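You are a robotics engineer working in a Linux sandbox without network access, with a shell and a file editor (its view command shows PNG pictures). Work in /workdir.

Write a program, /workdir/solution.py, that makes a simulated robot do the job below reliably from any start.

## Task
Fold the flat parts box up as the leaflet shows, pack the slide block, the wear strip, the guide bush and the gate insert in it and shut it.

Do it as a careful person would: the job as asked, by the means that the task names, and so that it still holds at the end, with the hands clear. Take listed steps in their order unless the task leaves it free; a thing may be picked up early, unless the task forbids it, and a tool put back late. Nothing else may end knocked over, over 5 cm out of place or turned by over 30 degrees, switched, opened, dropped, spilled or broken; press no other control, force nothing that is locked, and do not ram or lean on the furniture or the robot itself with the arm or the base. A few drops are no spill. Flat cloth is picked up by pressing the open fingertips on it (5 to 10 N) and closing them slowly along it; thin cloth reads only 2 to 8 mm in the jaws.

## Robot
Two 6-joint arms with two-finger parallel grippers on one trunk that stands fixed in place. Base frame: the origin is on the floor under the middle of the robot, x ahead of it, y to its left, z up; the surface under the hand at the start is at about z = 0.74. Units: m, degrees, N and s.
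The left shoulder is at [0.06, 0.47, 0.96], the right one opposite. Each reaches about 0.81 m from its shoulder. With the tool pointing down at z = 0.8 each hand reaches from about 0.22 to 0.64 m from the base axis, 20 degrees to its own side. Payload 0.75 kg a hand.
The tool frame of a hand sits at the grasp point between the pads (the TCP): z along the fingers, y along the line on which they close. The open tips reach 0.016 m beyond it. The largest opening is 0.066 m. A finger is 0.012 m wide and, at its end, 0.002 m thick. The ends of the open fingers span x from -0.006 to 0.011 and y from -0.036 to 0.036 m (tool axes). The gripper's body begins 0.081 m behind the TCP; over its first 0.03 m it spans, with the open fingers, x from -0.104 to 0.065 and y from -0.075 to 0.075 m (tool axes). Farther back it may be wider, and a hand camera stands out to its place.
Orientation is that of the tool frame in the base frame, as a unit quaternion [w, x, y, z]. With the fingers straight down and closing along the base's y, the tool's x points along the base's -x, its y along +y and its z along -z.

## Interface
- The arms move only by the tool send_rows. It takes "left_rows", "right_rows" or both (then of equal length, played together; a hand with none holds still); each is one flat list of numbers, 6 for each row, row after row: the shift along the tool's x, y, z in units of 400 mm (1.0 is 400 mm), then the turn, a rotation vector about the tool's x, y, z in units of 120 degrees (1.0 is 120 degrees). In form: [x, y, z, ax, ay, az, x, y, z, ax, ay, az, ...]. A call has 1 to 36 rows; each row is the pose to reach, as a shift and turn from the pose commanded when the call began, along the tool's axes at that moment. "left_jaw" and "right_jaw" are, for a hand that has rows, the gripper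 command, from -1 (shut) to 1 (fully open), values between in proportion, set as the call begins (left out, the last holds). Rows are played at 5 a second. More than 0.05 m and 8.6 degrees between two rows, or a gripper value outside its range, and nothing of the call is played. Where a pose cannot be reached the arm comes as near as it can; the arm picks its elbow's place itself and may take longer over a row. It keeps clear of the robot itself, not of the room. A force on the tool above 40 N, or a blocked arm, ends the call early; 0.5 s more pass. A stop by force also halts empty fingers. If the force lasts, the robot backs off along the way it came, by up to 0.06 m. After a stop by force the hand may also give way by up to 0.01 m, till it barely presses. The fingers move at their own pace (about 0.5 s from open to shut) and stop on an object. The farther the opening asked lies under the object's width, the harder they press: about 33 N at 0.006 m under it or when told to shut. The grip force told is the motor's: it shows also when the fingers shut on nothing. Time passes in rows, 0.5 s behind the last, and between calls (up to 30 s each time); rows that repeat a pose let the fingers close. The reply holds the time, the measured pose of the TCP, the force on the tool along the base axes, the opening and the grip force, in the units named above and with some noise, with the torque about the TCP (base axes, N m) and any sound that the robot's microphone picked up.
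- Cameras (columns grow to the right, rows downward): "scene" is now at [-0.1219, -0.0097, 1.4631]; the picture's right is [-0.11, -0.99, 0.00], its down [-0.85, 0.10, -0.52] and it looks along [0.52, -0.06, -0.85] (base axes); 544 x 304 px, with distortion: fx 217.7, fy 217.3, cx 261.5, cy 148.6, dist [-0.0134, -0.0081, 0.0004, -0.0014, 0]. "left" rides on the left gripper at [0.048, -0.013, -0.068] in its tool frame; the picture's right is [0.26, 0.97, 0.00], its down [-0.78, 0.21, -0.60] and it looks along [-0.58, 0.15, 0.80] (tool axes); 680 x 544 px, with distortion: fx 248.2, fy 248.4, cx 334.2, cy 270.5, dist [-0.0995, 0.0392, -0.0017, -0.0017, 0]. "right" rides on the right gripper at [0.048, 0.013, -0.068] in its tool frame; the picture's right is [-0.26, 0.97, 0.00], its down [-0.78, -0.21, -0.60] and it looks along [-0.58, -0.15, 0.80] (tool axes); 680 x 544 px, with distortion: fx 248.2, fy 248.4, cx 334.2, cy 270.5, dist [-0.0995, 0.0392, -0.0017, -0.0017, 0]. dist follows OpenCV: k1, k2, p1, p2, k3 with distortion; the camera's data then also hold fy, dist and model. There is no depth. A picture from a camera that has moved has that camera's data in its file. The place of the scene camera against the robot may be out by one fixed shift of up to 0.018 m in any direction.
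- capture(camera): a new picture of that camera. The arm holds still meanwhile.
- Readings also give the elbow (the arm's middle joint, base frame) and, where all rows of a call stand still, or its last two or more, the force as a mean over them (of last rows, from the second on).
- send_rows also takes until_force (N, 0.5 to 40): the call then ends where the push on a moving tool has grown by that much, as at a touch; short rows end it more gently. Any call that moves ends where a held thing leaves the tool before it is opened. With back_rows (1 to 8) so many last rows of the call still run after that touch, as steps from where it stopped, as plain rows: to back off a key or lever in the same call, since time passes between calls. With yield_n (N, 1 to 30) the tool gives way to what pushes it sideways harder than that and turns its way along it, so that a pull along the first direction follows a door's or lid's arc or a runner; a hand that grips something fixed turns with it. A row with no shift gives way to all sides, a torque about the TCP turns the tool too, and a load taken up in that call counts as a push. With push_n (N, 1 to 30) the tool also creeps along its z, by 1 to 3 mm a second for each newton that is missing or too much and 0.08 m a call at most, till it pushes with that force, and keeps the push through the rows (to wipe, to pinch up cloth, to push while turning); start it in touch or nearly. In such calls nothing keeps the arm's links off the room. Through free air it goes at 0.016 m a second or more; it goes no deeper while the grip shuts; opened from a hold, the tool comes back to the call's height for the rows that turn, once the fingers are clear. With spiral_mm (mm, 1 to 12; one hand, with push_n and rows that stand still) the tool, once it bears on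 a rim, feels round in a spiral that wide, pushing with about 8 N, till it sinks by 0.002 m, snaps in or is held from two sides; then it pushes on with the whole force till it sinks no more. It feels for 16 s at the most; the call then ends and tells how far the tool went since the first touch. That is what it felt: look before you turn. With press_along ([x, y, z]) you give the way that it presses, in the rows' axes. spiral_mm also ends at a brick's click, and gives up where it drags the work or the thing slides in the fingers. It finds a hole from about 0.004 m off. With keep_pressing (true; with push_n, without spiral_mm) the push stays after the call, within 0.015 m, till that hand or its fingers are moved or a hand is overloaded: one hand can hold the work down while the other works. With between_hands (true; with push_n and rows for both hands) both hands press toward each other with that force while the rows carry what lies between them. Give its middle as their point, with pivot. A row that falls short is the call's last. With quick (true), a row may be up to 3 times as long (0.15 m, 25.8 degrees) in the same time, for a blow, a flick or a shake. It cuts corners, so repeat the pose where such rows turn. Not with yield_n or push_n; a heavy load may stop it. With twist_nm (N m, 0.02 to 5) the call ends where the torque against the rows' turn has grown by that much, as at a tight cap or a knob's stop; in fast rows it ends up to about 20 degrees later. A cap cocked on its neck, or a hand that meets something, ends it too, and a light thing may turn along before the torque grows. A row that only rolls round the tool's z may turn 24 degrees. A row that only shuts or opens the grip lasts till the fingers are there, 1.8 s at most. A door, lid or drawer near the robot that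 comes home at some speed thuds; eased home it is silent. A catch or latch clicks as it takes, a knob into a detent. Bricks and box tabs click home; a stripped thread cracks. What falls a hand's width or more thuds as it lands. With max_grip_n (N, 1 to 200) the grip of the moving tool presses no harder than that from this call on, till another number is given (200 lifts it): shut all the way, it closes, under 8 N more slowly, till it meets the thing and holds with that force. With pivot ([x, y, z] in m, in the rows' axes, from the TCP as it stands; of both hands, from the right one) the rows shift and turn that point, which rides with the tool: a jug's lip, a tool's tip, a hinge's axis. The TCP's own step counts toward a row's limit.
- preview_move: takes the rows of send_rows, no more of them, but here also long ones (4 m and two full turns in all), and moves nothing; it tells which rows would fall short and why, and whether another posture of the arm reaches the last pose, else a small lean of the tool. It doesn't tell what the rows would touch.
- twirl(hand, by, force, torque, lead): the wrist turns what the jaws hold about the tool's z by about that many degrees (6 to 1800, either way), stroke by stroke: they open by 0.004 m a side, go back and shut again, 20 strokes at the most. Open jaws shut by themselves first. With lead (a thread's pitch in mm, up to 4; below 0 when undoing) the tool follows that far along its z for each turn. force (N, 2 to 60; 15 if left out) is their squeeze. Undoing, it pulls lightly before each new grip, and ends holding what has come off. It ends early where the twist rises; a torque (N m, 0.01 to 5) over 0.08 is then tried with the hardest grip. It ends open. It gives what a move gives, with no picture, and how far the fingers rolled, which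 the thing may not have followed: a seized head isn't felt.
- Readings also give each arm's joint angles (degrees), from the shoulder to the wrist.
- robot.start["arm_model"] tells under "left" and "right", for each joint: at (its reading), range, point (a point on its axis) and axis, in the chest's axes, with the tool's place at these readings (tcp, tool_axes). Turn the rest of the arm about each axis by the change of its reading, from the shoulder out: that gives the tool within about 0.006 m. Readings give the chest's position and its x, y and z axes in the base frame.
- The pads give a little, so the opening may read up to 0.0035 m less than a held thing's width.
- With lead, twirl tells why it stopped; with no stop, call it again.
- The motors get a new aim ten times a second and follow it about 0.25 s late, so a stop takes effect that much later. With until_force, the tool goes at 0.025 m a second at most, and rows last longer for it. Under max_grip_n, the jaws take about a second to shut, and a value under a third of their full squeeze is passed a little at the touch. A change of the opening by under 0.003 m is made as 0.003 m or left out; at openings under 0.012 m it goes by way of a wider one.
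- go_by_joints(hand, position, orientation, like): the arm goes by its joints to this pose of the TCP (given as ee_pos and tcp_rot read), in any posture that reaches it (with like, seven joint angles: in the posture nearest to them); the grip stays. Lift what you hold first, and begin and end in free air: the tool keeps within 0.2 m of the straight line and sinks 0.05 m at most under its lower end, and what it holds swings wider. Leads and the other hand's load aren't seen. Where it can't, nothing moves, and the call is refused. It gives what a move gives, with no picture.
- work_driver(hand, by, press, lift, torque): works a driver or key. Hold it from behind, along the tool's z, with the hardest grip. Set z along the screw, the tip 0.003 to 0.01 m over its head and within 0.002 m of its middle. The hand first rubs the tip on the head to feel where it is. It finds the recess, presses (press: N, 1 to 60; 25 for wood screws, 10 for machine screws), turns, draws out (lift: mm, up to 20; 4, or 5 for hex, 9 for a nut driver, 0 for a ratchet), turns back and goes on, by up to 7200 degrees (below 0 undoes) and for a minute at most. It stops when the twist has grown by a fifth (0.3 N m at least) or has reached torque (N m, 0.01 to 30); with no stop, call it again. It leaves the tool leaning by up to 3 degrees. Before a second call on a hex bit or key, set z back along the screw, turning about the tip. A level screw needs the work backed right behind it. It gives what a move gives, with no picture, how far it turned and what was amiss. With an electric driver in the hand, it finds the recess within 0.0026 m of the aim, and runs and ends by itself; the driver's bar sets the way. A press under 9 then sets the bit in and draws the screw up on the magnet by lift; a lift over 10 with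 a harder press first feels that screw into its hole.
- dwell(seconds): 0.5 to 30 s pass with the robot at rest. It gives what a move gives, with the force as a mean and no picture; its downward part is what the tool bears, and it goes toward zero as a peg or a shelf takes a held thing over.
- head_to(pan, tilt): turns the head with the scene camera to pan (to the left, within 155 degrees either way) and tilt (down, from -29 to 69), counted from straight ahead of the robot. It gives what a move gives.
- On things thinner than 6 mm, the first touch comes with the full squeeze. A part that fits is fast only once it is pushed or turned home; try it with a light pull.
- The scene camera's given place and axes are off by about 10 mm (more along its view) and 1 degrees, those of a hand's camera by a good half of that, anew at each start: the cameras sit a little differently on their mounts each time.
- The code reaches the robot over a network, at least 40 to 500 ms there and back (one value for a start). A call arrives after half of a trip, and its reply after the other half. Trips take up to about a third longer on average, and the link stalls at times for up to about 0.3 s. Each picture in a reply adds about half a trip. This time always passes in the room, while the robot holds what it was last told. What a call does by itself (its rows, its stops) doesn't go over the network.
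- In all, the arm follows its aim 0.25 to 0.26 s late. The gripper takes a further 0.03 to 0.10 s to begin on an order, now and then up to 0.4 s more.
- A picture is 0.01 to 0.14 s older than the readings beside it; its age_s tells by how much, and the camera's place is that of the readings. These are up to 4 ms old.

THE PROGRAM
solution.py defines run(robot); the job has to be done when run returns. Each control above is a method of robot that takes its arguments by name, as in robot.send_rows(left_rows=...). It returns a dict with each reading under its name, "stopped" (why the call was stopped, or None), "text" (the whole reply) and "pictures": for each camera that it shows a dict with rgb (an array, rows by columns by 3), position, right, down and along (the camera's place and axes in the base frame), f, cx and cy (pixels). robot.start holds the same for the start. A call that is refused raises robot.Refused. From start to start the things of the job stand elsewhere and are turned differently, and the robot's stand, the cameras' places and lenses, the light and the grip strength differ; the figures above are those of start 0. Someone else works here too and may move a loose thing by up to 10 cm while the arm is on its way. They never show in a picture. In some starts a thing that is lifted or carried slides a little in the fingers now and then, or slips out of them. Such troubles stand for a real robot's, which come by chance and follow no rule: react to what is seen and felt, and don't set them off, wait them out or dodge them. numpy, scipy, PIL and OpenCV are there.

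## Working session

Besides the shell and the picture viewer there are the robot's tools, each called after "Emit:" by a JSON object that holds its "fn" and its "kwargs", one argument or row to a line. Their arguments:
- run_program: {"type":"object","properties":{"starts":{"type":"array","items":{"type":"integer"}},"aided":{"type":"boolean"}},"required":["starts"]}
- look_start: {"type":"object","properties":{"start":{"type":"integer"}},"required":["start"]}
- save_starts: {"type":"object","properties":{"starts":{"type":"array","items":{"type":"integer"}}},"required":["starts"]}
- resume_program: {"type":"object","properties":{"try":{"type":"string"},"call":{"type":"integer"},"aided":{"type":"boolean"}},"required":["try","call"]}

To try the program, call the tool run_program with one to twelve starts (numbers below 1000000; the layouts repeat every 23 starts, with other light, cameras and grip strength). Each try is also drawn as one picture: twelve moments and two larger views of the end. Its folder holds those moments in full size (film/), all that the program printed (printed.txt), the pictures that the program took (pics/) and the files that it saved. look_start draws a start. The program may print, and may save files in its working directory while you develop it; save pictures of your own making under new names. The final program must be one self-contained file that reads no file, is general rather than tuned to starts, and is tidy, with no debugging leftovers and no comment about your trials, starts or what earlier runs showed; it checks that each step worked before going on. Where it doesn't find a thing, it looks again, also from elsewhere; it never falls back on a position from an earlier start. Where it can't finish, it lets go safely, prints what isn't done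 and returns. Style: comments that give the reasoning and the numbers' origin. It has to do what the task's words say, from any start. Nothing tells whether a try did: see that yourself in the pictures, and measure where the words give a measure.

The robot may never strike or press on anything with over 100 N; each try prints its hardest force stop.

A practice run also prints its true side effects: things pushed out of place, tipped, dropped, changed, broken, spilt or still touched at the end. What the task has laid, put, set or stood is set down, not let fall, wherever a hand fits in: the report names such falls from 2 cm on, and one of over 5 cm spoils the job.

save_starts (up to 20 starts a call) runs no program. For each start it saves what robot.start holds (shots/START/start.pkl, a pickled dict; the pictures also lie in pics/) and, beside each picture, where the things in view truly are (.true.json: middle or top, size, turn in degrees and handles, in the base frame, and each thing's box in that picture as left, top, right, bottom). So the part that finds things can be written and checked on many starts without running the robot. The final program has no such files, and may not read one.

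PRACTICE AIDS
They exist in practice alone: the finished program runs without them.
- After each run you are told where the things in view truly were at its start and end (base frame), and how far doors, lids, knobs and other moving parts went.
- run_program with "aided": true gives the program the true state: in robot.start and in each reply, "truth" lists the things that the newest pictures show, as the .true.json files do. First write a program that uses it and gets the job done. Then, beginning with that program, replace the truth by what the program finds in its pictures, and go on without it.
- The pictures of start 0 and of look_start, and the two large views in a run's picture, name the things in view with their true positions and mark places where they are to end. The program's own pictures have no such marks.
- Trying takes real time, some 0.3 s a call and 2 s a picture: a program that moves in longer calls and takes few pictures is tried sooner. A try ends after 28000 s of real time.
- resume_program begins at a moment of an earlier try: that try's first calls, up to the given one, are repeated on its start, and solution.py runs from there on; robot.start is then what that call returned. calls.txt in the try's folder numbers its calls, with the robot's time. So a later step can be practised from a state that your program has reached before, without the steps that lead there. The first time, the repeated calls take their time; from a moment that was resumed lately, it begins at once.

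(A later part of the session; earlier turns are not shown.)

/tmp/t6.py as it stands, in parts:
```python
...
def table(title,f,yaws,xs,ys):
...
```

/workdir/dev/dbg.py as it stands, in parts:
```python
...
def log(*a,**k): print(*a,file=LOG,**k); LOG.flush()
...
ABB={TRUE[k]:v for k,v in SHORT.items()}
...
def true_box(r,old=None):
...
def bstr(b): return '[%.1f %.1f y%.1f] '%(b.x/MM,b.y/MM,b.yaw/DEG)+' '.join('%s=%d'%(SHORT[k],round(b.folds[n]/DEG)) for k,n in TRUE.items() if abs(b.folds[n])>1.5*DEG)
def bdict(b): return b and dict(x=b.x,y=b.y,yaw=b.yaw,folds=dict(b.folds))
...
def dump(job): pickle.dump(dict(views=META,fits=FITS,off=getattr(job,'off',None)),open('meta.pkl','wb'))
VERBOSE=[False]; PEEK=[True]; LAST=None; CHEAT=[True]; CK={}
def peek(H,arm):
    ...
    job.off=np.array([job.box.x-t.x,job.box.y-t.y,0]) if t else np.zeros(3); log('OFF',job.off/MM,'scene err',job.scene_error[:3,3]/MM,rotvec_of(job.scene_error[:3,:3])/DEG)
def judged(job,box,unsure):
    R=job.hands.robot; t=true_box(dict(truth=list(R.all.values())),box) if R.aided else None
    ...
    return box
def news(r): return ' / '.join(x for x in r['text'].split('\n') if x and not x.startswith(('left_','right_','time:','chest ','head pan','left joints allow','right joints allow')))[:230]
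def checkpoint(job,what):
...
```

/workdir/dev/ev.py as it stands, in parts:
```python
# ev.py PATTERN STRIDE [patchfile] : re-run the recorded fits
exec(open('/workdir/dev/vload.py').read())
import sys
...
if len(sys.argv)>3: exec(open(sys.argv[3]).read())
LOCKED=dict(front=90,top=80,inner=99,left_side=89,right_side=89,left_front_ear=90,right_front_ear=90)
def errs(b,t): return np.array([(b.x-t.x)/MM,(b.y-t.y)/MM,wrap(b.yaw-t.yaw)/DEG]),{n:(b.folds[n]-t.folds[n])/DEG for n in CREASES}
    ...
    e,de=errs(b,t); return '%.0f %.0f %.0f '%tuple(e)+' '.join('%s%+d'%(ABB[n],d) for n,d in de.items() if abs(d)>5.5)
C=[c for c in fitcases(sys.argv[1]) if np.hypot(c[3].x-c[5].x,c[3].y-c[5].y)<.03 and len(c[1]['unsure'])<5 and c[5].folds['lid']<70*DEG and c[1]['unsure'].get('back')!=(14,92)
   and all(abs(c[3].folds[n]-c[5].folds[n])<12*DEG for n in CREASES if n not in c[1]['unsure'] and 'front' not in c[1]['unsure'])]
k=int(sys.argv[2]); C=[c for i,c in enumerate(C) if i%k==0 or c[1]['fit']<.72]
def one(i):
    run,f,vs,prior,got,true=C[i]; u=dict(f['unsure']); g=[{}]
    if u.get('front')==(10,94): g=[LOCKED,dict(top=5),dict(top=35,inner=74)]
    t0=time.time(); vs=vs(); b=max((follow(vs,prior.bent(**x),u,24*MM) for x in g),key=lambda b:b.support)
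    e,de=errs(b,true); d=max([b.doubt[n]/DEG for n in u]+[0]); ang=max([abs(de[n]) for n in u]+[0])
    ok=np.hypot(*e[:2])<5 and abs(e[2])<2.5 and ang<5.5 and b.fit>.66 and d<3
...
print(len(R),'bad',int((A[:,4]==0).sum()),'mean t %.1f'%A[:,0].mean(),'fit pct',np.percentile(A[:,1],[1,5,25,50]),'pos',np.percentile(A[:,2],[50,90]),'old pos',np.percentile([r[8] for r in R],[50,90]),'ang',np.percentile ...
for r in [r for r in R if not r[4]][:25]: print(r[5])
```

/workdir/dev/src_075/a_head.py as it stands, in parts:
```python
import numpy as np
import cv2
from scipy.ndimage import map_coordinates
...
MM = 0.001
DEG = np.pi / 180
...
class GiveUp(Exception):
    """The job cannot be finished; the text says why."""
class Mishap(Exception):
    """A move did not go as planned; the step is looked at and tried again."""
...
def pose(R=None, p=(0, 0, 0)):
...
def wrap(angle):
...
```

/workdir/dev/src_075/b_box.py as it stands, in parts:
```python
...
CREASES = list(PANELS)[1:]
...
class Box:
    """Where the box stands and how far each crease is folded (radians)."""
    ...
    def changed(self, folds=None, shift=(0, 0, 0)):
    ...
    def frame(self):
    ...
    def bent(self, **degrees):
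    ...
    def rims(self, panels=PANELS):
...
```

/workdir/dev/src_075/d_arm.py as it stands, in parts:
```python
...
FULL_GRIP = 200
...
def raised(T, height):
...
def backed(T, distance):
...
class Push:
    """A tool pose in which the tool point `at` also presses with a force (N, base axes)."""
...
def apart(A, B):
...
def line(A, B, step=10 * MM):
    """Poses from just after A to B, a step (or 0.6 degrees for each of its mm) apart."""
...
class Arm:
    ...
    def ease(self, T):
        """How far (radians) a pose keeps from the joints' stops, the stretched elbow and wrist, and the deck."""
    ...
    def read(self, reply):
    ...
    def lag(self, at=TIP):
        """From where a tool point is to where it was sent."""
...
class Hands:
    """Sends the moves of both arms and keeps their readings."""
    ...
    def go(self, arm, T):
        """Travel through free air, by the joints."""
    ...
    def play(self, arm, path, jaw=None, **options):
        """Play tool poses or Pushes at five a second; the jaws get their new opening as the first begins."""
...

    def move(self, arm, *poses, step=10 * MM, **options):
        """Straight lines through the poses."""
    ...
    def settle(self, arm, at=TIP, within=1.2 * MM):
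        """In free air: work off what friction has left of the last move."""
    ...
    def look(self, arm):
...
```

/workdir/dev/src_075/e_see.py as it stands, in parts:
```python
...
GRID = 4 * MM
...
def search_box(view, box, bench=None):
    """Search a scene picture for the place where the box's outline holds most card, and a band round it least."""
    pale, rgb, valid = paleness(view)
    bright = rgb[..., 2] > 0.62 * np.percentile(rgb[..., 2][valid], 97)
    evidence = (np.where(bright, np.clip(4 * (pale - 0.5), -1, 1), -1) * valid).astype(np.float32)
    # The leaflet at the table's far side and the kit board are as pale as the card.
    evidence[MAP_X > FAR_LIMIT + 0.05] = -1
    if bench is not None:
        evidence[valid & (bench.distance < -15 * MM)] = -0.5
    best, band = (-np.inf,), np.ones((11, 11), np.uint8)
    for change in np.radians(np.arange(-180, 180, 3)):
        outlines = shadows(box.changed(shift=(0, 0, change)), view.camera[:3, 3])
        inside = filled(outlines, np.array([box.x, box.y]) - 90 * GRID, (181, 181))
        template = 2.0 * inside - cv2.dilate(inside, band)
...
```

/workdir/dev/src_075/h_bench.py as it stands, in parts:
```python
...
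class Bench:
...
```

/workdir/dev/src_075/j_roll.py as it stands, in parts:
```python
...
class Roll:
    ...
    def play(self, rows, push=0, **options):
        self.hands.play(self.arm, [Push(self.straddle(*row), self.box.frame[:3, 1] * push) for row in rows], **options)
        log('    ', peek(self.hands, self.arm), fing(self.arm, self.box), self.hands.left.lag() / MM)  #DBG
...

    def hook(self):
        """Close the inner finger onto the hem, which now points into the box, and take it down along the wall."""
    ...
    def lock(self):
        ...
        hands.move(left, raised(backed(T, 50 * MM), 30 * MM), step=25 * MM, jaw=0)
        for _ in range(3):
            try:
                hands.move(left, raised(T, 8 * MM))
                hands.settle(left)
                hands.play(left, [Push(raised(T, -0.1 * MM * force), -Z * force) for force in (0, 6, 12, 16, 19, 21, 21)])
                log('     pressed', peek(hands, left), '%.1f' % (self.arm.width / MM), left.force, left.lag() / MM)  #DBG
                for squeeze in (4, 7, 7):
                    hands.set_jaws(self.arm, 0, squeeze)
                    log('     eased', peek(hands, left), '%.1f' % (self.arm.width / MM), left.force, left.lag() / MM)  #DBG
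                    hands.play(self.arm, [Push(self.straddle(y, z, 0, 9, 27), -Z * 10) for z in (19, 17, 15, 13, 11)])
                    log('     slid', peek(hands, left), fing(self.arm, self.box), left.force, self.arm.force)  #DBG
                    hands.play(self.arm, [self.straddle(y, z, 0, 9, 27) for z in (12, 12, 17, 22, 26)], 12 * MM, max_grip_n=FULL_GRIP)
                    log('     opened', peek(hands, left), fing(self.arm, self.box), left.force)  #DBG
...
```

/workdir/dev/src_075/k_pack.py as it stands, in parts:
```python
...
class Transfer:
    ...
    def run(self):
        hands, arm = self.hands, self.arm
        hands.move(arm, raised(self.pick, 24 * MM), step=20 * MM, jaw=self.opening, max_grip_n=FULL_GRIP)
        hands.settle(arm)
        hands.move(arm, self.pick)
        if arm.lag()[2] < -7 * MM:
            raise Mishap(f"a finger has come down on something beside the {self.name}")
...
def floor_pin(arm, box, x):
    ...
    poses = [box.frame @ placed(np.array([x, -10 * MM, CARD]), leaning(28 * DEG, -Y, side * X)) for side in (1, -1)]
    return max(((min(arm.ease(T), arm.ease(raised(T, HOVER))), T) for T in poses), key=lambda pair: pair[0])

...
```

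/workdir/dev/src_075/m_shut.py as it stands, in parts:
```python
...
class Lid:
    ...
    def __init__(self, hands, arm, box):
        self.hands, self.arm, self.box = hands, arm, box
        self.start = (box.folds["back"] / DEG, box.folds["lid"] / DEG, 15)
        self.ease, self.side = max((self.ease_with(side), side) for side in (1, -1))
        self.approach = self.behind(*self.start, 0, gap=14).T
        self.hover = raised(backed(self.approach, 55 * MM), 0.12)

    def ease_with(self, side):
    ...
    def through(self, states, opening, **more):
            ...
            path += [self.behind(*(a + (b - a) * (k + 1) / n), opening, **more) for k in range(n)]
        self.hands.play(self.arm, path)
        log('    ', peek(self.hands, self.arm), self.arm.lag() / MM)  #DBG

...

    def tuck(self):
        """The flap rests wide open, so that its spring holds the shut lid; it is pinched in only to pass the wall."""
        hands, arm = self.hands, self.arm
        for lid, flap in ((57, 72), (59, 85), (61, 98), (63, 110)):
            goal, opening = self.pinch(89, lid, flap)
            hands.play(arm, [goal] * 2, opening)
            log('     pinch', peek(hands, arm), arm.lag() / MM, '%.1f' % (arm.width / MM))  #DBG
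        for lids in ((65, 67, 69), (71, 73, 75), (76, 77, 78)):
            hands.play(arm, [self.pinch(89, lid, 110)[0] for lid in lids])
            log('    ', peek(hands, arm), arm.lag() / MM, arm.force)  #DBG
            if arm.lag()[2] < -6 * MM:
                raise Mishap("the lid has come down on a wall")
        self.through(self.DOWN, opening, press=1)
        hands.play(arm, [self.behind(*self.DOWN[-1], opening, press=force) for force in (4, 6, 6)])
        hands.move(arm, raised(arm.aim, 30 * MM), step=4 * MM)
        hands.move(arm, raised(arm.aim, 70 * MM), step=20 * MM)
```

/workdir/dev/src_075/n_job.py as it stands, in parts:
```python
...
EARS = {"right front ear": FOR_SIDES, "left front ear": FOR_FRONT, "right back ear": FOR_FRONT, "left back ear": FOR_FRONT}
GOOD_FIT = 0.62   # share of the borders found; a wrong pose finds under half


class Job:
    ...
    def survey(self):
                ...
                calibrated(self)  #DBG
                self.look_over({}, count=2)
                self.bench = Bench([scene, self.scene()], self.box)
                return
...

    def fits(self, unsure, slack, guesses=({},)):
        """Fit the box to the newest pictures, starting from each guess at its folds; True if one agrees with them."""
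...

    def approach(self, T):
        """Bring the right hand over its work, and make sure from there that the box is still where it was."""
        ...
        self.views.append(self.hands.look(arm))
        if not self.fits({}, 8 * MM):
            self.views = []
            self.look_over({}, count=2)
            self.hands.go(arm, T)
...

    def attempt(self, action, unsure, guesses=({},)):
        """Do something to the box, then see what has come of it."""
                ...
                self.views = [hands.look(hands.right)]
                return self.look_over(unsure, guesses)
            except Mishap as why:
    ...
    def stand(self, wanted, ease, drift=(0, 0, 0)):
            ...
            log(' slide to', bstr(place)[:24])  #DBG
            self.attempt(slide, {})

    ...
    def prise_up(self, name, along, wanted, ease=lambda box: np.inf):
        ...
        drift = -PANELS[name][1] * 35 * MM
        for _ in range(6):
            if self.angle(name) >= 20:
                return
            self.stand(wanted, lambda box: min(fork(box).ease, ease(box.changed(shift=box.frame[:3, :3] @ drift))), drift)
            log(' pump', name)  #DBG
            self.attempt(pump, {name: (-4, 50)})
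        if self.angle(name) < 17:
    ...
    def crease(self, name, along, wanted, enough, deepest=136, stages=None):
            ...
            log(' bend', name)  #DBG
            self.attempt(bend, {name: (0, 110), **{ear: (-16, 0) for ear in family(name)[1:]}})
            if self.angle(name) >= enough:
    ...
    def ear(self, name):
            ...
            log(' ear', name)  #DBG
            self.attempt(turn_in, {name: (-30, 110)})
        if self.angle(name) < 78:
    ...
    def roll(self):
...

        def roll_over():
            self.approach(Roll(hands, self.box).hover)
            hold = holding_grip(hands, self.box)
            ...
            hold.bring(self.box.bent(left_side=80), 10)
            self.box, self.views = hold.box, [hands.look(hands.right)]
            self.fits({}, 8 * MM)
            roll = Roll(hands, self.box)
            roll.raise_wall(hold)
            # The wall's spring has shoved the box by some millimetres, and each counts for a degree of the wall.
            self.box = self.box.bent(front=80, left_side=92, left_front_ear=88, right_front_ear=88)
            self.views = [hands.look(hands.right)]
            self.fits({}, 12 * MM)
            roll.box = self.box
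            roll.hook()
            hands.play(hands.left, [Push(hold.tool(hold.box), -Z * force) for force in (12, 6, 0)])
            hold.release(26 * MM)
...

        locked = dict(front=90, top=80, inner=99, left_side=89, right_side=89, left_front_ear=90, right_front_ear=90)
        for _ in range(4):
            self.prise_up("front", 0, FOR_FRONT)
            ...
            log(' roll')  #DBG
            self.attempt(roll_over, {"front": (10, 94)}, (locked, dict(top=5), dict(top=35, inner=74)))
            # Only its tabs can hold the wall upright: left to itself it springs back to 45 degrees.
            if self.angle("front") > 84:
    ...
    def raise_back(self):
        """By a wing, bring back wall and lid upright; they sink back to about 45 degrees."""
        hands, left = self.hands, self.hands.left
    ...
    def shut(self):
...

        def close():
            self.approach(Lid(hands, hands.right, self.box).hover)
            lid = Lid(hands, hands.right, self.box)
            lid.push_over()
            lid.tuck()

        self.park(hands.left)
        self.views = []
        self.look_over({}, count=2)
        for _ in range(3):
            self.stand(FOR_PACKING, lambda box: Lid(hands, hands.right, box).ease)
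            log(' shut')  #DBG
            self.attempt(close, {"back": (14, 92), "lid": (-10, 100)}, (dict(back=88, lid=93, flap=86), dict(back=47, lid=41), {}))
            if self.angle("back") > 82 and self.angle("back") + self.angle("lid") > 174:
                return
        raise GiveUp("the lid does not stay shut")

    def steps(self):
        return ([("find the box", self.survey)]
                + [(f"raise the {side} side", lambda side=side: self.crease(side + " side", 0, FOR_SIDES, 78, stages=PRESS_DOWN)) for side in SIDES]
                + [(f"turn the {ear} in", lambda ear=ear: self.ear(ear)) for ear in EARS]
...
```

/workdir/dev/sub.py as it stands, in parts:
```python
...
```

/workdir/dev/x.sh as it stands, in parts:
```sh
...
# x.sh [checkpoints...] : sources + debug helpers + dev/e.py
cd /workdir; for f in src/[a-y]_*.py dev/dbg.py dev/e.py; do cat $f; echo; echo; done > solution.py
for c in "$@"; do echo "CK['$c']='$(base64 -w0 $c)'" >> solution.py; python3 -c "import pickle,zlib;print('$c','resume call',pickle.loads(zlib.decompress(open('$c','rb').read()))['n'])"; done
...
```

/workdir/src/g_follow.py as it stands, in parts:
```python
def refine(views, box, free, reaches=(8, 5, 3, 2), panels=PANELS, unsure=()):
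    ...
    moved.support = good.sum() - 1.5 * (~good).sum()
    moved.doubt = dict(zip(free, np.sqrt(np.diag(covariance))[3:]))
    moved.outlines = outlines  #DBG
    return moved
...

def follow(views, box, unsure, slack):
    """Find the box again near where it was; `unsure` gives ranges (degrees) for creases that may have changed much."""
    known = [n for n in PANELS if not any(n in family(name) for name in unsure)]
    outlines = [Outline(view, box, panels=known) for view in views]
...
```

```bash
cd /workdir
cat > /tmp/ed.py <<'E'
exec(open('/workdir/dev/sub.py').read())
sub('src/a_head.py','import numpy as np\n','import re\n\nimport numpy as np\n')
# --- follow
f='src/g_follow.py'
sub(f,'''    moved.doubt = dict(zip(free, np.sqrt(np.diag(covariance))[3:]))
''','''    moved.doubt = max([np.sqrt(covariance[3 + k, 3 + k]) for k, name in enumerate(free) if name in unsure], default=0)
''')
sub(f,'''def follow(views, box, unsure, slack):
    """Find the box again near where it was; `unsure` gives ranges (degrees) for creases that may have changed much."""
''','''def follow(views, box, outcome, slack):
    """Find the box again near where it was. An outcome gives, for the creases that have changed, degrees or a range of them."""
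    unsure = {name: angles for name, angles in outcome.items() if isinstance(angles, tuple)}
    box = box.changed({name: angle * DEG for name, angle in outcome.items() if name not in unsure})
''')
# --- slide
sub('src/d_arm.py','''    def move(self, arm, *poses, step=10 * MM, **options):''','''    def slide(self, arm, path, **options):
        """Like play, where card is meant to slide out of the jaws: the robot's stop for that is passed over."""
        for _ in range(2):
            try:
                return self.play(arm, path, **options)
            except Mishap as why:
                row = re.search(r"row (\\d+).*left the tool", str(why))
                if not row:
                    raise
                path = path[min(int(row[1]), len(path)) - 1:]
        self.play(arm, path, **options)

    def move(self, arm, *poses, step=10 * MM, **options):''')
# --- roll
f='src/j_roll.py'
sub(f,'self.hands.play(self.arm, [Push(self.straddle(*row), self.box.frame[:3, 1] * push) for row in rows], **options)','self.hands.slide(self.arm, [Push(self.straddle(*row), self.box.frame[:3, 1] * push) for row in rows], **options)')
sub(f,'''    def hook(self):''','''    def let_sink(self):
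        self.play([(*self.under_wall(angle), 66) for angle in range(84, 29, -6)])
        self.hands.move(self.arm, raised(self.arm.aim, 70 * MM), step=20 * MM)

    def hook(self):''')
sub(f,'''        for _ in range(3):
            try:
                hands.move(left, raised(T, 8 * MM))''','''        for _ in range(6):
            try:
                hands.move(left, raised(T, 8 * MM))''')
sub(f,'for squeeze in (4, 7, 7):','for squeeze in (4, 7):')
sub(f,'hands.play(self.arm, [Push(self.straddle(y, z, 0, 9, 27), -Z * 10) for z in (19, 17, 15, 13, 11)])','hands.slide(self.arm, [Push(self.straddle(y, z, 0, 9, 27), -Z * 10) for z in (19, 17, 15, 13, 11)])')
sub(f,'hands.play(self.arm, [self.straddle(y, z, 0, 9, 27) for z in (12, 12, 17, 22, 26)], 12 * MM, max_grip_n=FULL_GRIP)','hands.slide(self.arm, [self.straddle(y, z, 0, 9, 27) for z in (12, 12, 17, 22, 26)], jaw=12 * MM, max_grip_n=FULL_GRIP)')
# --- pin
sub('src/k_pack.py','''    return max(((min(arm.ease(T), arm.ease(raised(T, HOVER))), T) for T in poses), key=lambda pair: pair[0])''',
'''    # So low down and so far across, the arm needs 25 mm more room from the deck.
    return max(((min(arm.ease(T), arm.ease(pose(None, -X * 25 * MM) @ T), arm.ease(raised(T, HOVER))), T) for T in poses),
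               key=lambda pair: pair[0])''')
# --- lid
f='src/m_shut.py'
sub(f,'''        self.start = (box.folds["back"] / DEG, box.folds["lid"] / DEG, 15)
        self.ease, self.side = max((self.ease_with(side), side) for side in (1, -1))
        self.approach = self.behind(*self.start, 0, gap=14).T
        self.hover = raised(backed(self.approach, 55 * MM), 0.12)
''','''        back, lid = box.folds["back"] / DEG, box.folds["lid"] / DEG
        self.tucked = back + lid > 162   # the flap's tip passes the wall's top at 161 degrees
        self.start = (back, lid, 85 if self.tucked else 15)
        self.ease, self.side = max((self.ease_with(side), side) for side in (1, -1))
        self.approach = self.behind(*self.start, 0, gap=14).T
        self.hover = raised(backed(self.approach, 55 * MM), 0.05 if self.tucked else 0.12)
''')
sub(f,'''        self.hands.play(self.arm, path)
        log(''','''        self.hands.slide(self.arm, path)
        log(''')
sub(f,'''        hands, arm = self.hands, self.arm
        hands.move(arm, backed(self.approach, 55 * MM), step=20 * MM, jaw=0, max_grip_n=FULL_GRIP)
        hands.settle(arm)
        hands.move(arm, self.approach)
        self.through([self.start] + self.PUSH, 0, gap=2)''','''        hands, arm = self.hands, self.arm
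        self.through([self.start] + self.PUSH, 0, gap=2)''')
s=open(f).read(); s=s[:s.index('    def tuck(self):')]+'''    def tuck(self):
        """The flap rests wide open, so that its spring holds the shut lid; it is pinched in only to pass the wall.

        Up to a right angle the corner slips ahead of the fingers, so the flap stays some 20 degrees short of its aim."""
        hands, arm = self.hands, self.arm
        for lid, flap in ((57, 72), (59, 85), (61, 98), (62, 110)):
            goal, opening = self.pinch(89, lid, flap)
            hands.slide(arm, [goal] * 2, jaw=opening)
            log('     pinch', peek(hands, arm), arm.lag() / MM, '%.1f' % (arm.width / MM))  #DBG
        for flap in (122, 132, 142):
            goal, opening = self.pinch(89, 63, flap)
            hands.slide(arm, line(arm.aim, goal, 5 * MM) + [goal], jaw=opening)
            log('     pinch', peek(hands, arm), arm.lag() / MM, '%.1f' % (arm.width / MM))  #DBG
            for lids in ((65, 67, 69), (71, 73, 75), (76, 77, 78)):
                hands.slide(arm, [self.pinch(89, lid, flap)[0] for lid in lids])
                log('    ', peek(hands, arm), arm.lag() / MM, arm.force)  #DBG
                if arm.lag()[2] < -6 * MM:
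                    break
            else:
                return
        raise Mishap("the lid has come down on a wall")

    def close(self):
        hands, arm = self.hands, self.arm
        hands.move(arm, backed(self.approach, 55 * MM), step=20 * MM, jaw=0, max_grip_n=FULL_GRIP)
        hands.settle(arm)
        hands.move(arm, self.approach)
        if self.tucked:
            self.through([self.start, self.DOWN[-1]], 0, press=1)
        else:
            self.push_over()
            self.tuck()
            self.through(self.DOWN, arm.width, press=1)
        hands.slide(arm, [self.behind(*self.DOWN[-1], arm.width, press=force) for force in (4, 6, 6)])
        hands.move(arm, raised(arm.aim, 30 * MM), step=4 * MM)
        hands.move(arm, raised(arm.aim, 70 * MM), step=20 * MM)
'''
open(f,'w').write(s)
# --- job
f='src/n_job.py'
s=open(f).read()
a=s.index('    def fits(self'); b=s.index('    def approach(self')
s=s[:a]+'''    def fits(self, slack, outcomes=AS_IT_WAS, least=GOOD_FIT, doubt=3 * DEG):
        """Fit each outcome to the newest pictures and keep the best, if it agrees with them."""
        box = max((follow(self.views[-3:], self.box, outcome, slack) for outcome in outcomes), key=lambda box: box.support)
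        box = judged(self, box, outcomes, least)  #DBG
        good = box.fit > least and box.doubt < doubt
        self.box = box if good else self.box
        return good

    def take_overviews(self, outcomes, count):
        arm, box = self.hands.right, self.box
        target = (box.rims(["floor", "lid"]).mean(0) + box.rims(list(outcomes[0]) or ["floor"]).mean(0)) / 2
        for _ in range(count):
            self.hands.go(arm, overview(arm, target, box.frame[:3, 1], 0.31, self.views[-2:]))
            self.views.append(self.hands.look(arm))

    def look_over(self, outcomes=AS_IT_WAS, count=2, least=GOOD_FIT):
        """Find the box after it was touched. If it is not as expected, look from elsewhere, then allow
        for knocks to any standing panel, then search the table."""
        self.take_overviews(outcomes, count)
        if self.fits(24 * MM, outcomes, least):
            return
        self.views = self.views[-count:]
        self.take_overviews(outcomes, 1)
        if self.fits(40 * MM, outcomes, least):
            return
        locked = family("front") + upright_sides(self.box) if self.angle("front") > 84 else []
        loose = {name: (int(self.angle(name)) - 30, int(self.angle(name)) + 30) for name in CREASES
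                 if self.angle(name) > 10 and name not in locked}
        for lost in (False, True):
            if lost:
                self.park(*self.hands.arms)
                self.box = search_box(self.scene(), self.box, self.bench) or self.box
            self.views = []
            self.take_overviews(outcomes, 3)
            if (self.fits(40 * MM, outcomes, least - 0.06, np.inf)
                    or self.fits(40 * MM, [{**loose, **outcome} for outcome in outcomes], least - 0.06, np.inf)):
                return
        raise GiveUp("the box cannot be made out")

'''+s[b:]
open(f,'w').write(s)
sub(f,'''GOOD_FIT = 0.62   # share of the borders found; a wrong pose finds under half
''','''GOOD_FIT = 0.7   # share of the borders found: the right pose finds 0.8 or more, a wrong one under half
AS_IT_WAS = ({},)
''')
sub(f,'self.look_over({}, count=2)\n                self.bench','self.look_over()\n                self.bench')
sub(f,'''        if not self.fits({}, 8 * MM):
            self.views = []
            self.look_over({}, count=2)''','''        if not self.fits(8 * MM):
            self.views = []
            self.look_over()''')
sub(f,'def attempt(self, action, unsure, guesses=({},)):','def attempt(self, action, outcomes=AS_IT_WAS, count=1, least=GOOD_FIT):')
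sub(f,'return self.look_over(unsure, guesses)','return self.look_over(outcomes, count, least)')
sub(f,'self.attempt(slide, {})','self.attempt(slide)')
sub(f,'self.attempt(pump, {name: (-4, 50)})','self.attempt(pump, [{name: (-4, 50)}])')
sub(f,'self.attempt(bend, {name: (0, 110), **{ear: (-16, 0) for ear in family(name)[1:]}})','self.attempt(bend, [{name: (0, 110), **{ear: (-16, 0) for ear in family(name)[1:]}}])')
sub(f,'self.attempt(turn_in, {name: (-30, 110)})','self.attempt(turn_in, [{name: (-30, 110)}])')
sub(f,'''            self.box, self.views = hold.box, [hands.look(hands.right)]
            self.fits({}, 8 * MM)
            roll = Roll(hands, self.box)
            roll.raise_wall(hold)
            # The wall's spring has shoved the box by some millimetres, and each counts for a degree of the wall.
            self.box = self.box.bent(front=80, left_side=92, left_front_ear=88, right_front_ear=88)
            self.views = [hands.look(hands.right)]
            self.fits({}, 12 * MM)
            roll.box = self.box
            roll.hook()
''','''            roll = found_again(hold.box, {})
            if self.angle("front") < 40:
                # Lifting the wall from so low, the finger creeps up onto its top; so it takes the wall a second time.
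                roll.raise_wall(hold)
                roll.let_sink()
                roll = found_again(self.box.bent(front=44, left_side=92), {"front": (24, 60)})
            roll.raise_wall(hold)
            roll = found_again(self.box.bent(front=83, left_side=92, left_front_ear=88, right_front_ear=88), {})
            roll.hook()
''')
sub(f,'''        def roll_over():
''','''        def found_again(box, outcome):
            """The wall's spring shoves the box by some millimetres, and each counts for a degree of the wall."""
            self.box, self.views = box, [hands.look(hands.right)]
            self.fits(12 * MM, [outcome])
            return Roll(hands, self.box)

        def roll_over():
''')
sub(f,'''        locked = dict(front=90, top=80, inner=99, left_side=89, right_side=89, left_front_ear=90, right_front_ear=90)
''','''        outcomes = [{"front": (10, 70), "top": top} for top in (5, 20, 35)]
        outcomes.append({"front": 90, "top": 80, "inner": 99, "left side": 89, "right side": 89, "left front ear": 90, "right front ear": 90})
''')
sub(f,'''self.attempt(roll_over, {"front": (10, 94)}, (locked, dict(top=5), dict(top=35, inner=74)))''','self.attempt(roll_over, outcomes, count=2)')
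sub(f,'springs back to 45 degrees','springs back to 50 degrees')
sub(f,'they sink back to about 45 degrees','under the lid\'s weight they sink back to about 32 degrees')
sub(f,'''        for _ in range(3):
            self.stand(FOR_PACKING, lambda box: min(holds(box)[0], packing_ease(left, box)))
            log(' lift')  #DBG
            self.attempt(lift, {"back": (0, 60), "lid": (-10, 40)})
            if self.angle("back") > 34:''','''        for further in (0, 15 * MM, 30 * MM, 0):
            self.stand(np.add(FOR_PACKING, (further, 0, 0)), lambda box: min(holds(box)[0], packing_ease(left, box)))
            log(' lift')  #DBG
            self.attempt(lift, [{"back": (0, 60), "lid": (-10, 20)}])
            if self.angle("back") > 26:''')
sub(f,'''            self.look_over({}, count=2)
            self.stand(FOR_PACKING, lambda box: packing_ease(left, box))''','''            self.look_over()
            if packing_ease(left, self.box) < 4 * DEG:
                self.stand(FOR_PACKING, lambda box: packing_ease(left, box))''')
s=open(f).read()
a=s.index('        def close():'); b=s.index('        raise GiveUp("the lid does not stay shut")')
s=s[:a]+'''        def close():
            self.approach(Lid(hands, hands.right, self.box).hover)
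            Lid(hands, hands.right, self.box).close()
            self.box = self.box.bent(**outcomes[0])

        # Shut, ajar with the flap behind the wall, or sprung open. An open box also shows most
        # of a shut one's borders, so the fit has to be better than usual.
        outcomes = [dict(back=88, lid=93, flap=86), dict(back=87, lid=86, flap=86), dict(back=86, lid=79, flap=90),
                    dict(back=(14, 70), lid=(-10, 60), flap=58)]
        self.park(hands.left)
        self.views = []
        self.look_over()
        for _ in range(5):
            if Lid(hands, hands.right, self.box).ease < 4 * DEG:
                self.stand(FOR_PACKING, lambda box: Lid(hands, hands.right, box).ease)
            log(' shut')  #DBG
            self.attempt(close, outcomes, count=3, least=0.82)
            if self.angle("back") + self.angle("lid") > 176:
                return
'''+s[b:]
open(f,'w').write(s)
# --- debug
f='dev/dbg.py'
s=open(f).read()
a=s.index('def judged'); b=s.index('def news')
s=s[:a]+'''def judged(job,box,outcomes,least):
    R=job.hands.robot; t=true_box(dict(truth=list(R.all.values())),box) if R.aided else None
    unsure=outcomes[0]
    FITS.append(dict(views=[v.n for v in job.views[-3:] if hasattr(v,'n')],prior=bdict(job.box),unsure=unsure,outcomes=outcomes,got=bdict(box),fit=box.fit,true=bdict(t)))
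    doubt=' doubt %.1f'%(box.doubt/DEG) if unsure else ''
    if t is None or t is box: log('  seen',R.n,'fit %.2f'%box.fit+doubt,'|',bstr(box) if unsure else bstr(box).split(']')[0]+']'); return box
    t=t.changed(shift=job.off); e=np.array([box.x-t.x,box.y-t.y])/MM; de={n:(box.folds[n]-t.folds[n])/DEG for n in CREASES}
    bad=np.hypot(*e)>12 or abs(wrap(box.yaw-t.yaw))>4*DEG or max(map(abs,de.values()))>10
    log('  seen',R.n,'fit %.2f'%box.fit+doubt,'err %.0f %.0f %.0f'%(*e,wrap(box.yaw-t.yaw)/DEG),' '.join('%s%+d'%(ABB[n],d) for n,d in de.items() if abs(d)>3.5),'WRONG' if bad else '','|',bstr(t) if unsure or bad else bstr(t).split(']')[0]+']')
    return box
'''+s[b:]
open(f,'w').write(s)
E
python3 /tmp/ed.py; grep -n "fits(\|look_over(\|attempt(" src/n_job.py; dev/x.sh
```

```text
56:                self.look_over()
64:    def fits(self, slack, outcomes=AS_IT_WAS, least=GOOD_FIT, doubt=3 * DEG):
79:    def look_over(self, outcomes=AS_IT_WAS, count=2, least=GOOD_FIT):
83:        if self.fits(24 * MM, outcomes, least):
87:        if self.fits(40 * MM, outcomes, least):
98:            if (self.fits(40 * MM, outcomes, least - 0.06, np.inf)
99:                    or self.fits(40 * MM, [{**loose, **outcome} for outcome in outcomes], least - 0.06, np.inf)):
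108:        if not self.fits(8 * MM):
110:            self.look_over()
132:    def attempt(self, action, outcomes=AS_IT_WAS, count=1, least=GOOD_FIT):
139:                return self.look_over(outcomes, count, least)
160:            self.attempt(slide)
186:            self.attempt(pump, [{name: (-4, 50)}])
221:            self.attempt(bend, [{name: (0, 110), **{ear: (-16, 0) for ear in family(name)[1:]}}])
261:            self.attempt(turn_in, [{name: (-30, 110)}])
271:            self.fits(12 * MM, [outcome])
302:            self.attempt(roll_over, outcomes, count=2)
338:            self.attempt(lift, [{"back": (0, 60), "lid": (-10, 20)}])
405:            self.look_over()
424:        self.look_over()
429:            self.attempt(close, outcomes, count=3, least=0.82)
```

```bash
cd /workdir; python3 - <<'E'
exec(open('/workdir/dev/sub.py').read())
f='dev/ev.py'
s=open(f).read()
s=s.replace('''u=dict(f['unsure']); g=[{}]
    if u.get('front')==(10,94): g=[LOCKED,dict(top=5),dict(top=35,inner=74)]''','''u=dict(f['unsure']); g=f.get('outcomes') or [u]
    if u.get('front')==(10,94): g=ROLL
    if u.get('back')==(14,92): g=SHUT''')
s=s.replace("follow(vs,prior.bent(**x),u,24*MM)","follow(vs,prior,x,24*MM)").replace("d=max([b.doubt[n]/DEG for n in u]+[0])","d=b.doubt/DEG")
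s=s.replace(" and c[5].folds['lid']<70*DEG and c[1]['unsure'].get('back')!=(14,92)","").replace("and 'front' not in c[1]['unsure'])]","and not {'front','back'}&set(c[1]['unsure']))]")
s=s.replace("LOCKED=dict(front=90,top=80,inner=99,left_side=89,right_side=89,left_front_ear=90,right_front_ear=90)",'''ROLL=[{"front": (10, 70), "top": top} for top in (5, 20, 35)]+[{"front": 90, "top": 80, "inner": 99, "left side": 89, "right side": 89, "left front ear": 90, "right front ear": 90}]
SHUT=[dict(back=88, lid=93, flap=86), dict(back=87, lid=86, flap=86), dict(back=86, lid=79, flap=90),dict(back=(14, 70), lid=(-10, 60), flap=58)]''')
s=s.replace("k=int(sys.argv[2]); C=[c for i,c in enumerate(C) if i%k==0 or c[1]['fit']<.72]","k=int(sys.argv[2]); C=[c for i,c in enumerate(C) if (i%k==0 or c[1]['fit']<.72 if k else c[1]['unsure'].get('front')==(10,94) or c[1]['unsure'].get('back')==(14,92))]")
s=s.replace("[r for r in R if not r[4]][:25]","[r for r in R if not r[4] or not k][:40]")
open(f,'w').write(s)
E
export OMP_NUM_THREADS=1 OPENBLAS_NUM_THREADS=1; python3 dev/ev.py '075_*' 0
cat > /tmp/c5.py <<'E'
exec(open('/workdir/dev/vload.py').read())
from multiprocessing import Pool
def one(s):
    run=f'/workdir/runs/075_start{s}'; M=meta(run); o=[]
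    t=[true_box(dict(truth=m['truth'])) for m in M['views'][:12]]; t=[x for x in t if x][-1].changed(shift=M['off'])
    for m in M['views'][4:10:2]+M['views'][14:19:2]+[m for m in M['views'] if m['cam']=='scene'][1:2]:
        r=[]
        for old in (1,0):
            v=rview(run,m)
            if old:
                v.pale=cv2.GaussianBlur(v.rgb.astype(np.float32),(0,0),0.7)[...,2]; v.log_pale={w:cv2.GaussianBlur(np.log(v.pale+10),(0,0),w/2) for w in (2,4)}
            r.append((align_camera(v,t,30*MM,20*MM)[0],v.camera))
        a,b=apart(r[0][1],r[1][1]); o.append('%.2f>%.2f %.1f'%(r[0][0],r[1][0],a/MM))
    return str(s)+' '+' | '.join(o)
for r in Pool(2).map(one,(1,10,15,17,19,20,22,4),1): print(r)
E
python3 /tmp/c5.py
```

```text
33 bad 1 mean t 6.9 fit pct [0.84 0.87 0.91 0.95] pos [0.74 2.18] old pos [ 1.05 14.41] ang [0.95 2.14]
5_start1 [480, 483] ['front'] old 0.78 1 1 -0 WT+12 IW-7 | new 0.91 d0.6 -0 0 -0 
5_start1 [577, 580] ['front'] old 0.85 0 0 -1 WT-46 IW-23 | new 0.97 d0.0 0 0 -1 
_start10 [478, 481] ['front'] old 0.80 0 -0 0  | new 0.87 d0.5 0 -0 0 
_start10 [539, 542] ['front'] old 0.79 1 1 -0 FW+38 WT+28 | new 0.87 d0.6 0 -0 -0 WT+11 IW-9
_start10 [642, 645] ['front'] old 0.91 1 0 0  | new 0.98 d0.0 1 0 0 
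_start15 [459, 462] ['front'] old 0.90 0 -1 0  | new 0.95 d0.5 0 -1 0 
_start15 [536, 539] ['front'] old 0.91 2 0 -0  | new 0.97 d0.0 2 0 -0 
_start17 [522, 525] ['front'] old 0.92 -0 -1 1  | new 0.98 d0.0 -0 -1 1 
_start19 [420, 423] ['front'] old 0.86 1 -1 -1  | new 0.95 d0.6 1 -1 -1 
_start19 [504, 507] ['front'] old 0.93 1 -0 -0  | new 0.97 d0.0 1 0 -0 
_start20 [497, 500] ['front'] old 0.80 -0 -1 -0  | new 0.89 d0.7 -0 -1 -0 
_start20 [586, 589] ['front'] old 0.94 1 -0 -0  | new 0.98 d0.0 0 -0 -0 
_start20 [1133, 1136] ['back'] old 0.96 1 -1 -0 FLAP-29 | new 0.92 d0.0 4 0 -0 
_start22 [525, 528] ['front'] old 0.96 0 -0 0  | new 0.98 d0.0 -0 -0 0 
_start22 [980, 983] ['back'] old 0.52 10 -11 0 BW-42 LID-36 FLAP-29 RBE-5 LBE-5 | new 0.92 d0.0 1 0 0 LBE-5
_start22 [983, 986] ['back'] old 0.68 9 -10 0 LID-12 RBE-5 LBE-5 | new 0.99 d0.0 1 -0 0 LBE-5
5_start4 [511, 514] ['front'] old 0.89 -1 -1 -0  | new 0.94 d0.6 -1 -1 -0 
5_start4 [595, 598] ['front'] old 0.97 0 -0 1  | new 0.98 d0.0 0 -0 1 
5_start4 [997, 1000] ['back'] old 0.97 1 -0 0 FLAP-6 | new 0.99 d0.0 2 -2 0 
5_start4 [1040, 1043] ['back'] old 0.81 5 -17 0  | new 0.98 d0.0 -1 -2 0 
5_start5 [490, 493] ['front'] old 0.86 -0 -0 -0  | new 0.92 d0.7 -0 -0 -0 
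5_start5 [605, 608] ['front'] old 0.93 0 -0 0  | new 0.96 d0.0 -0 -0 0 
5_start5 [1064, 1067] ['back'] old 0.89 -0 -1 0 FLAP-29 RBE-5 | new 0.92 d0.0 2 1 0 RBE-5
5_start6 [478, 481] ['front'] old 0.91 1 1 1  | new 0.98 d0.6 1 0 1 
5_start6 [559, 562] ['front'] old 0.95 1 1 1  | new 0.98 d0.0 1 1 1 
5_start6 [954, 957] ['back'] old 0.83 1 0 1  | new 0.91 d1.4 1 0 1 
5_start6 [991, 994] ['back'] old 0.31 -21 -10 1 BW+48 LID+35 FLAP+28 | new 0.83 d1.7 0 -0 1 
5_start6 [994, 997] ['back'] old 0.78 1 -1 1 FLAP+29 | new 0.86 d1.6 0 -0 1 
5_start6 [1031, 1034] ['back'] old 0.31 -20 -8 1 BW+49 LID+37 FLAP+28 | new 0.91 d1.4 0 1 1 
5_start6 [1034, 1037] ['back'] old 0.79 -0 1 1  | new 0.90 d1.6 -0 1 1 LID-5
5_start7 [505, 508] ['front'] old 0.86 -1 -3 1  | new 0.97 d0.0 -1 0 0 
5_start9 [480, 483] ['front'] old 0.91 2 -1 -1  | new 0.96 d0.0 2 -1 -1 
5_start9 [896, 899] ['back'] old 0.80 2 -1 -0  | new 0.90 d1.7 2 -1 -0 
1 1.00>1.00 0.2 | 0.99>0.99 0.2 | 0.96>0.96 0.1 | 0.94>0.94 0.1 | 0.98>0.98 0.3 | 0.90>0.90 0.2 | 0.56>0.59 0.8
10 0.98>0.98 0.3 | 0.83>0.83 0.3 | 0.87>0.89 0.1 | 0.89>0.91 0.2 | 0.92>0.93 0.1 | 0.97>0.95 0.1 | 0.59>0.60 4.6
15 0.98>0.97 0.1 | 0.92>0.93 0.1 | 0.98>0.99 0.2 | 0.96>0.96 0.1 | 0.85>0.87 0.1 | 0.94>0.94 0.2 | 0.83>0.86 1.8
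17 0.88>0.88 0.1 | 0.97>0.98 0.1 | 0.95>0.95 0.2 | 0.96>0.97 0.1 | 0.97>0.96 0.4 | 0.99>0.98 0.8 | 0.80>0.80 2.4
19 0.98>0.98 0.2 | 0.93>0.93 0.4 | 1.00>0.99 0.1 | 0.94>0.94 0.3 | 0.98>1.00 0.6 | 0.99>0.98 0.2 | 0.56>0.56 2.0
20 0.99>0.99 0.2 | 0.98>0.99 0.1 | 0.89>0.89 0.3 | 0.95>0.95 0.6 | 0.98>0.98 0.3 | 0.98>0.98 0.3 | 0.65>0.63 0.9
22 0.92>0.92 0.0 | 0.96>0.97 0.2 | 1.00>1.00 0.1 | 0.90>0.92 0.2 | 0.89>0.89 0.3 | 0.89>0.90 0.2 | 0.74>0.76 1.7
4 0.98>0.99 0.1 | 1.00>1.00 0.1 | 0.99>0.99 0.1 | 0.97>0.97 0.2 | 0.94>0.96 0.2 | 0.96>0.96 0.1 | 0.53>0.54 1.0
```

```bash
cd /workdir; python3 - <<'E'
exec(open('/workdir/dev/sub.py').read())
f='src/e_see.py'
sub(f,'''    """Search a scene picture for the place where the box's outline holds most card, and a band round it least."""
    pale, rgb, valid = paleness(view)
    bright = rgb[..., 2] > 0.62 * np.percentile(rgb[..., 2][valid], 97)
    evidence = (np.where(bright, np.clip(4 * (pale - 0.5), -1, 1), -1) * valid).astype(np.float32)
    # The leaflet at the table's far side and the kit board are as pale as the card.
    evidence[MAP_X > FAR_LIMIT + 0.05] = -1
    if bench is not None:
        evidence[valid & (bench.distance < -15 * MM)] = -0.5
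''','''    """Search a scene picture for the place where the box's outline holds most card, and a band round it least."""
    pale, rgb, valid = paleness(view)
    evidence = (np.clip(4 * (pale - 0.5), -1, 1) * valid).astype(np.float32)
    # The room's floor, the kit board and the leaflet at the table's far side are as pale as the card.
    if bench is None:
        evidence[valid & (rgb[..., 2] < 0.62 * np.percentile(rgb[..., 2][valid], 97))] = -1
        evidence[MAP_X > FAR_LIMIT + 0.05] = -1
    else:
        evidence[bench.distance < 5 * MM] = 0
    # Partly folded, the box looks much the same from both ends; but nothing turns it that far by chance.
    swing = 180 if bench is None else 60
''')
sub(f,'np.radians(np.arange(-180, 180, 3))','np.radians(np.arange(-swing, swing, 3))')
E
cat > /tmp/c6.py <<'E'
exec(open('/workdir/dev/vload.py').read())
import zlib
def log(*a): print(*a,end=' ')
ims=[]
for run in sorted(glob.glob('/workdir/runs/07[25]_*')):
    try: M=meta(run); d=pickle.loads(zlib.decompress(open(run+'/step01.ck','rb').read()))
    except Exception as e: continue
    bench=Bench.__new__(Bench); bare=np.unpackbits(d['bare'])[:len(MAP_X)*len(MAP_Y)].reshape(len(MAP_X),-1)
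    bench.distance=(cv2.distanceTransform(bare,cv2.DIST_L2,5)-cv2.distanceTransform(1-bare,cv2.DIST_L2,5))*GRID
    S=[m for m in M['views'] if m['cam']=='scene']
    for m in S[2:4]:
        old=Box(**m['box']); t=true_box(dict(truth=m['truth']),old).changed(shift=M['off']); v=rview(run,m)
        b=search_box(v,t.changed(shift=(.05,-.04,.3)),bench)
        print(run[14:],m['n'],b and '%.0f %.0f %.0f'%((b.x-t.x)/MM,(b.y-t.y)/MM,wrap(b.yaw-t.yaw)/DEG),bstr(t)[:60])
E
python3 /tmp/c6.py
```

```text
   search 0.72 072_start10 68 2 -1 -1 [306.2 -190.8 y-120.0] 
   search 0.41 072_start10 253 12 -4 5 [452.2 -567.8 y162.0] RS=82 LS=79 BW=9 FW=2 RBE=-8 LBE=-8 RF
   search 0.64 072_start12 68 4 -0 -1 [288.4 -95.7 y159.0] 
   search 0.69 072_start12 99 4 -0 -1 [256.4 -183.7 y-99.0] 
   search 0.76 072_start13 68 3 -1 -1 [352.7 -198.6 y-130.0] 
   search 0.77 072_start13 98 6 1 -1 [349.7 -228.6 y-84.0] 
   search 0.91 072_start16 68 4 -2 -1 [492.0 -226.2 y142.0] 
   search 0.78 072_start16 100 5 0 -1 [371.0 -192.2 y-94.0] 
   search 0.78 072_start17 68 -1 0 2 [512.8 -168.1 y169.0] 
   search 0.77 072_start17 103 4 -1 -1 [367.8 -303.1 y-88.0] 
   search 0.46 072_start20 68 -1 0 -1 [340.8 -152.2 y-79.0] 
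   search 0.66 072_start20 216 -5 -5 -1 [464.8 -407.2 y-127.0] RS=83 LS=82 RBE=-8 LBE=-9 RFE=35 LFE=
   search 0.74 072_start3 68 3 -2 -1 [328.8 -174.1 y-169.0] 
   search 0.74 072_start3 230 -1 -1 -1 [420.8 -395.1 y-133.0] RS=83 LS=81 RBE=-9 LBE=-5 RFE=36 LFE=
   search 0.90 072_start5 68 1 1 -1 [427.2 -257.0 y-113.0] 
   search 0.62 072_start5 270 -1 2 -1 [417.2 -526.0 y157.0] RS=83 LS=79 RBE=-11 LBE=-8 RFE=-23 LFE
   search 0.75 075_start1 68 0 -0 -1 [307.9 -111.8 y-106.0] 
   search 0.66 075_start1 916 15 12 -7 [328.9 -99.8 y-155.0] RS=89 LS=88 BW=36 FW=89 WT=83 IW=99 RB
   search 0.72 075_start10 68 2 -2 -1 [305.7 -190.4 y-120.0] 
   search 0.92 075_start15 68 2 1 -1 [418.4 -69.5 y-166.0] 
   search 0.64 075_start15 941 12 7 -7 [328.4 -95.5 y-155.0] RS=89 LS=91 BW=37 FW=89 WT=80 IW=99 RB
   search 0.79 075_start17 68 -1 -0 2 [512.6 -167.9 y169.0] 
   search 0.63 075_start17 913 3 -8 -1 [328.6 -95.9 y-155.0] RS=89 LS=89 BW=35 FW=89 WT=82 IW=99 RB
   search 0.73 075_start19 68 2 -0 -1 [298.2 -247.9 y-63.0] 
   search 0.61 075_start19 812 18 1 -7 [326.2 -128.9 y-155.0] RS=89 LS=90 BW=37 FW=89 WT=82 IW=99 R
   search 0.60 075_start20 68 -1 -0 -1 [340.8 -151.8 y-79.0] 
   search 0.78 075_start22 68 2 -1 2 [374.2 -127.3 y-104.0] 
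   search 0.73 075_start4 68 1 1 -1 [294.8 -93.2 y-109.0] 
   search 0.90 075_start5 68 1 1 -1 [427.3 -257.1 y-113.0] 
   search 0.71 075_start6 68 4 3 -1 [328.3 -174.8 y-97.0] 
   search 0.73 075_start7 68 0 -1 -1 [355.9 -246.7 y162.0] 
   search 0.71 075_start9 68 3 1 -1 [325.3 -240.5 y-104.0] 
   search 0.58 075_start9 920 6 12 -7 [306.3 -107.5 y-154.0] RS=89 LS=89 BW=25 FW=90 WT=81 IW=101 
```

```bash
cd /workdir; sed -i 's/ CHEAT=\[True\];//' dev/dbg.py; cat dev/e.py; dev/x.sh
```

```text
LAST=None
```

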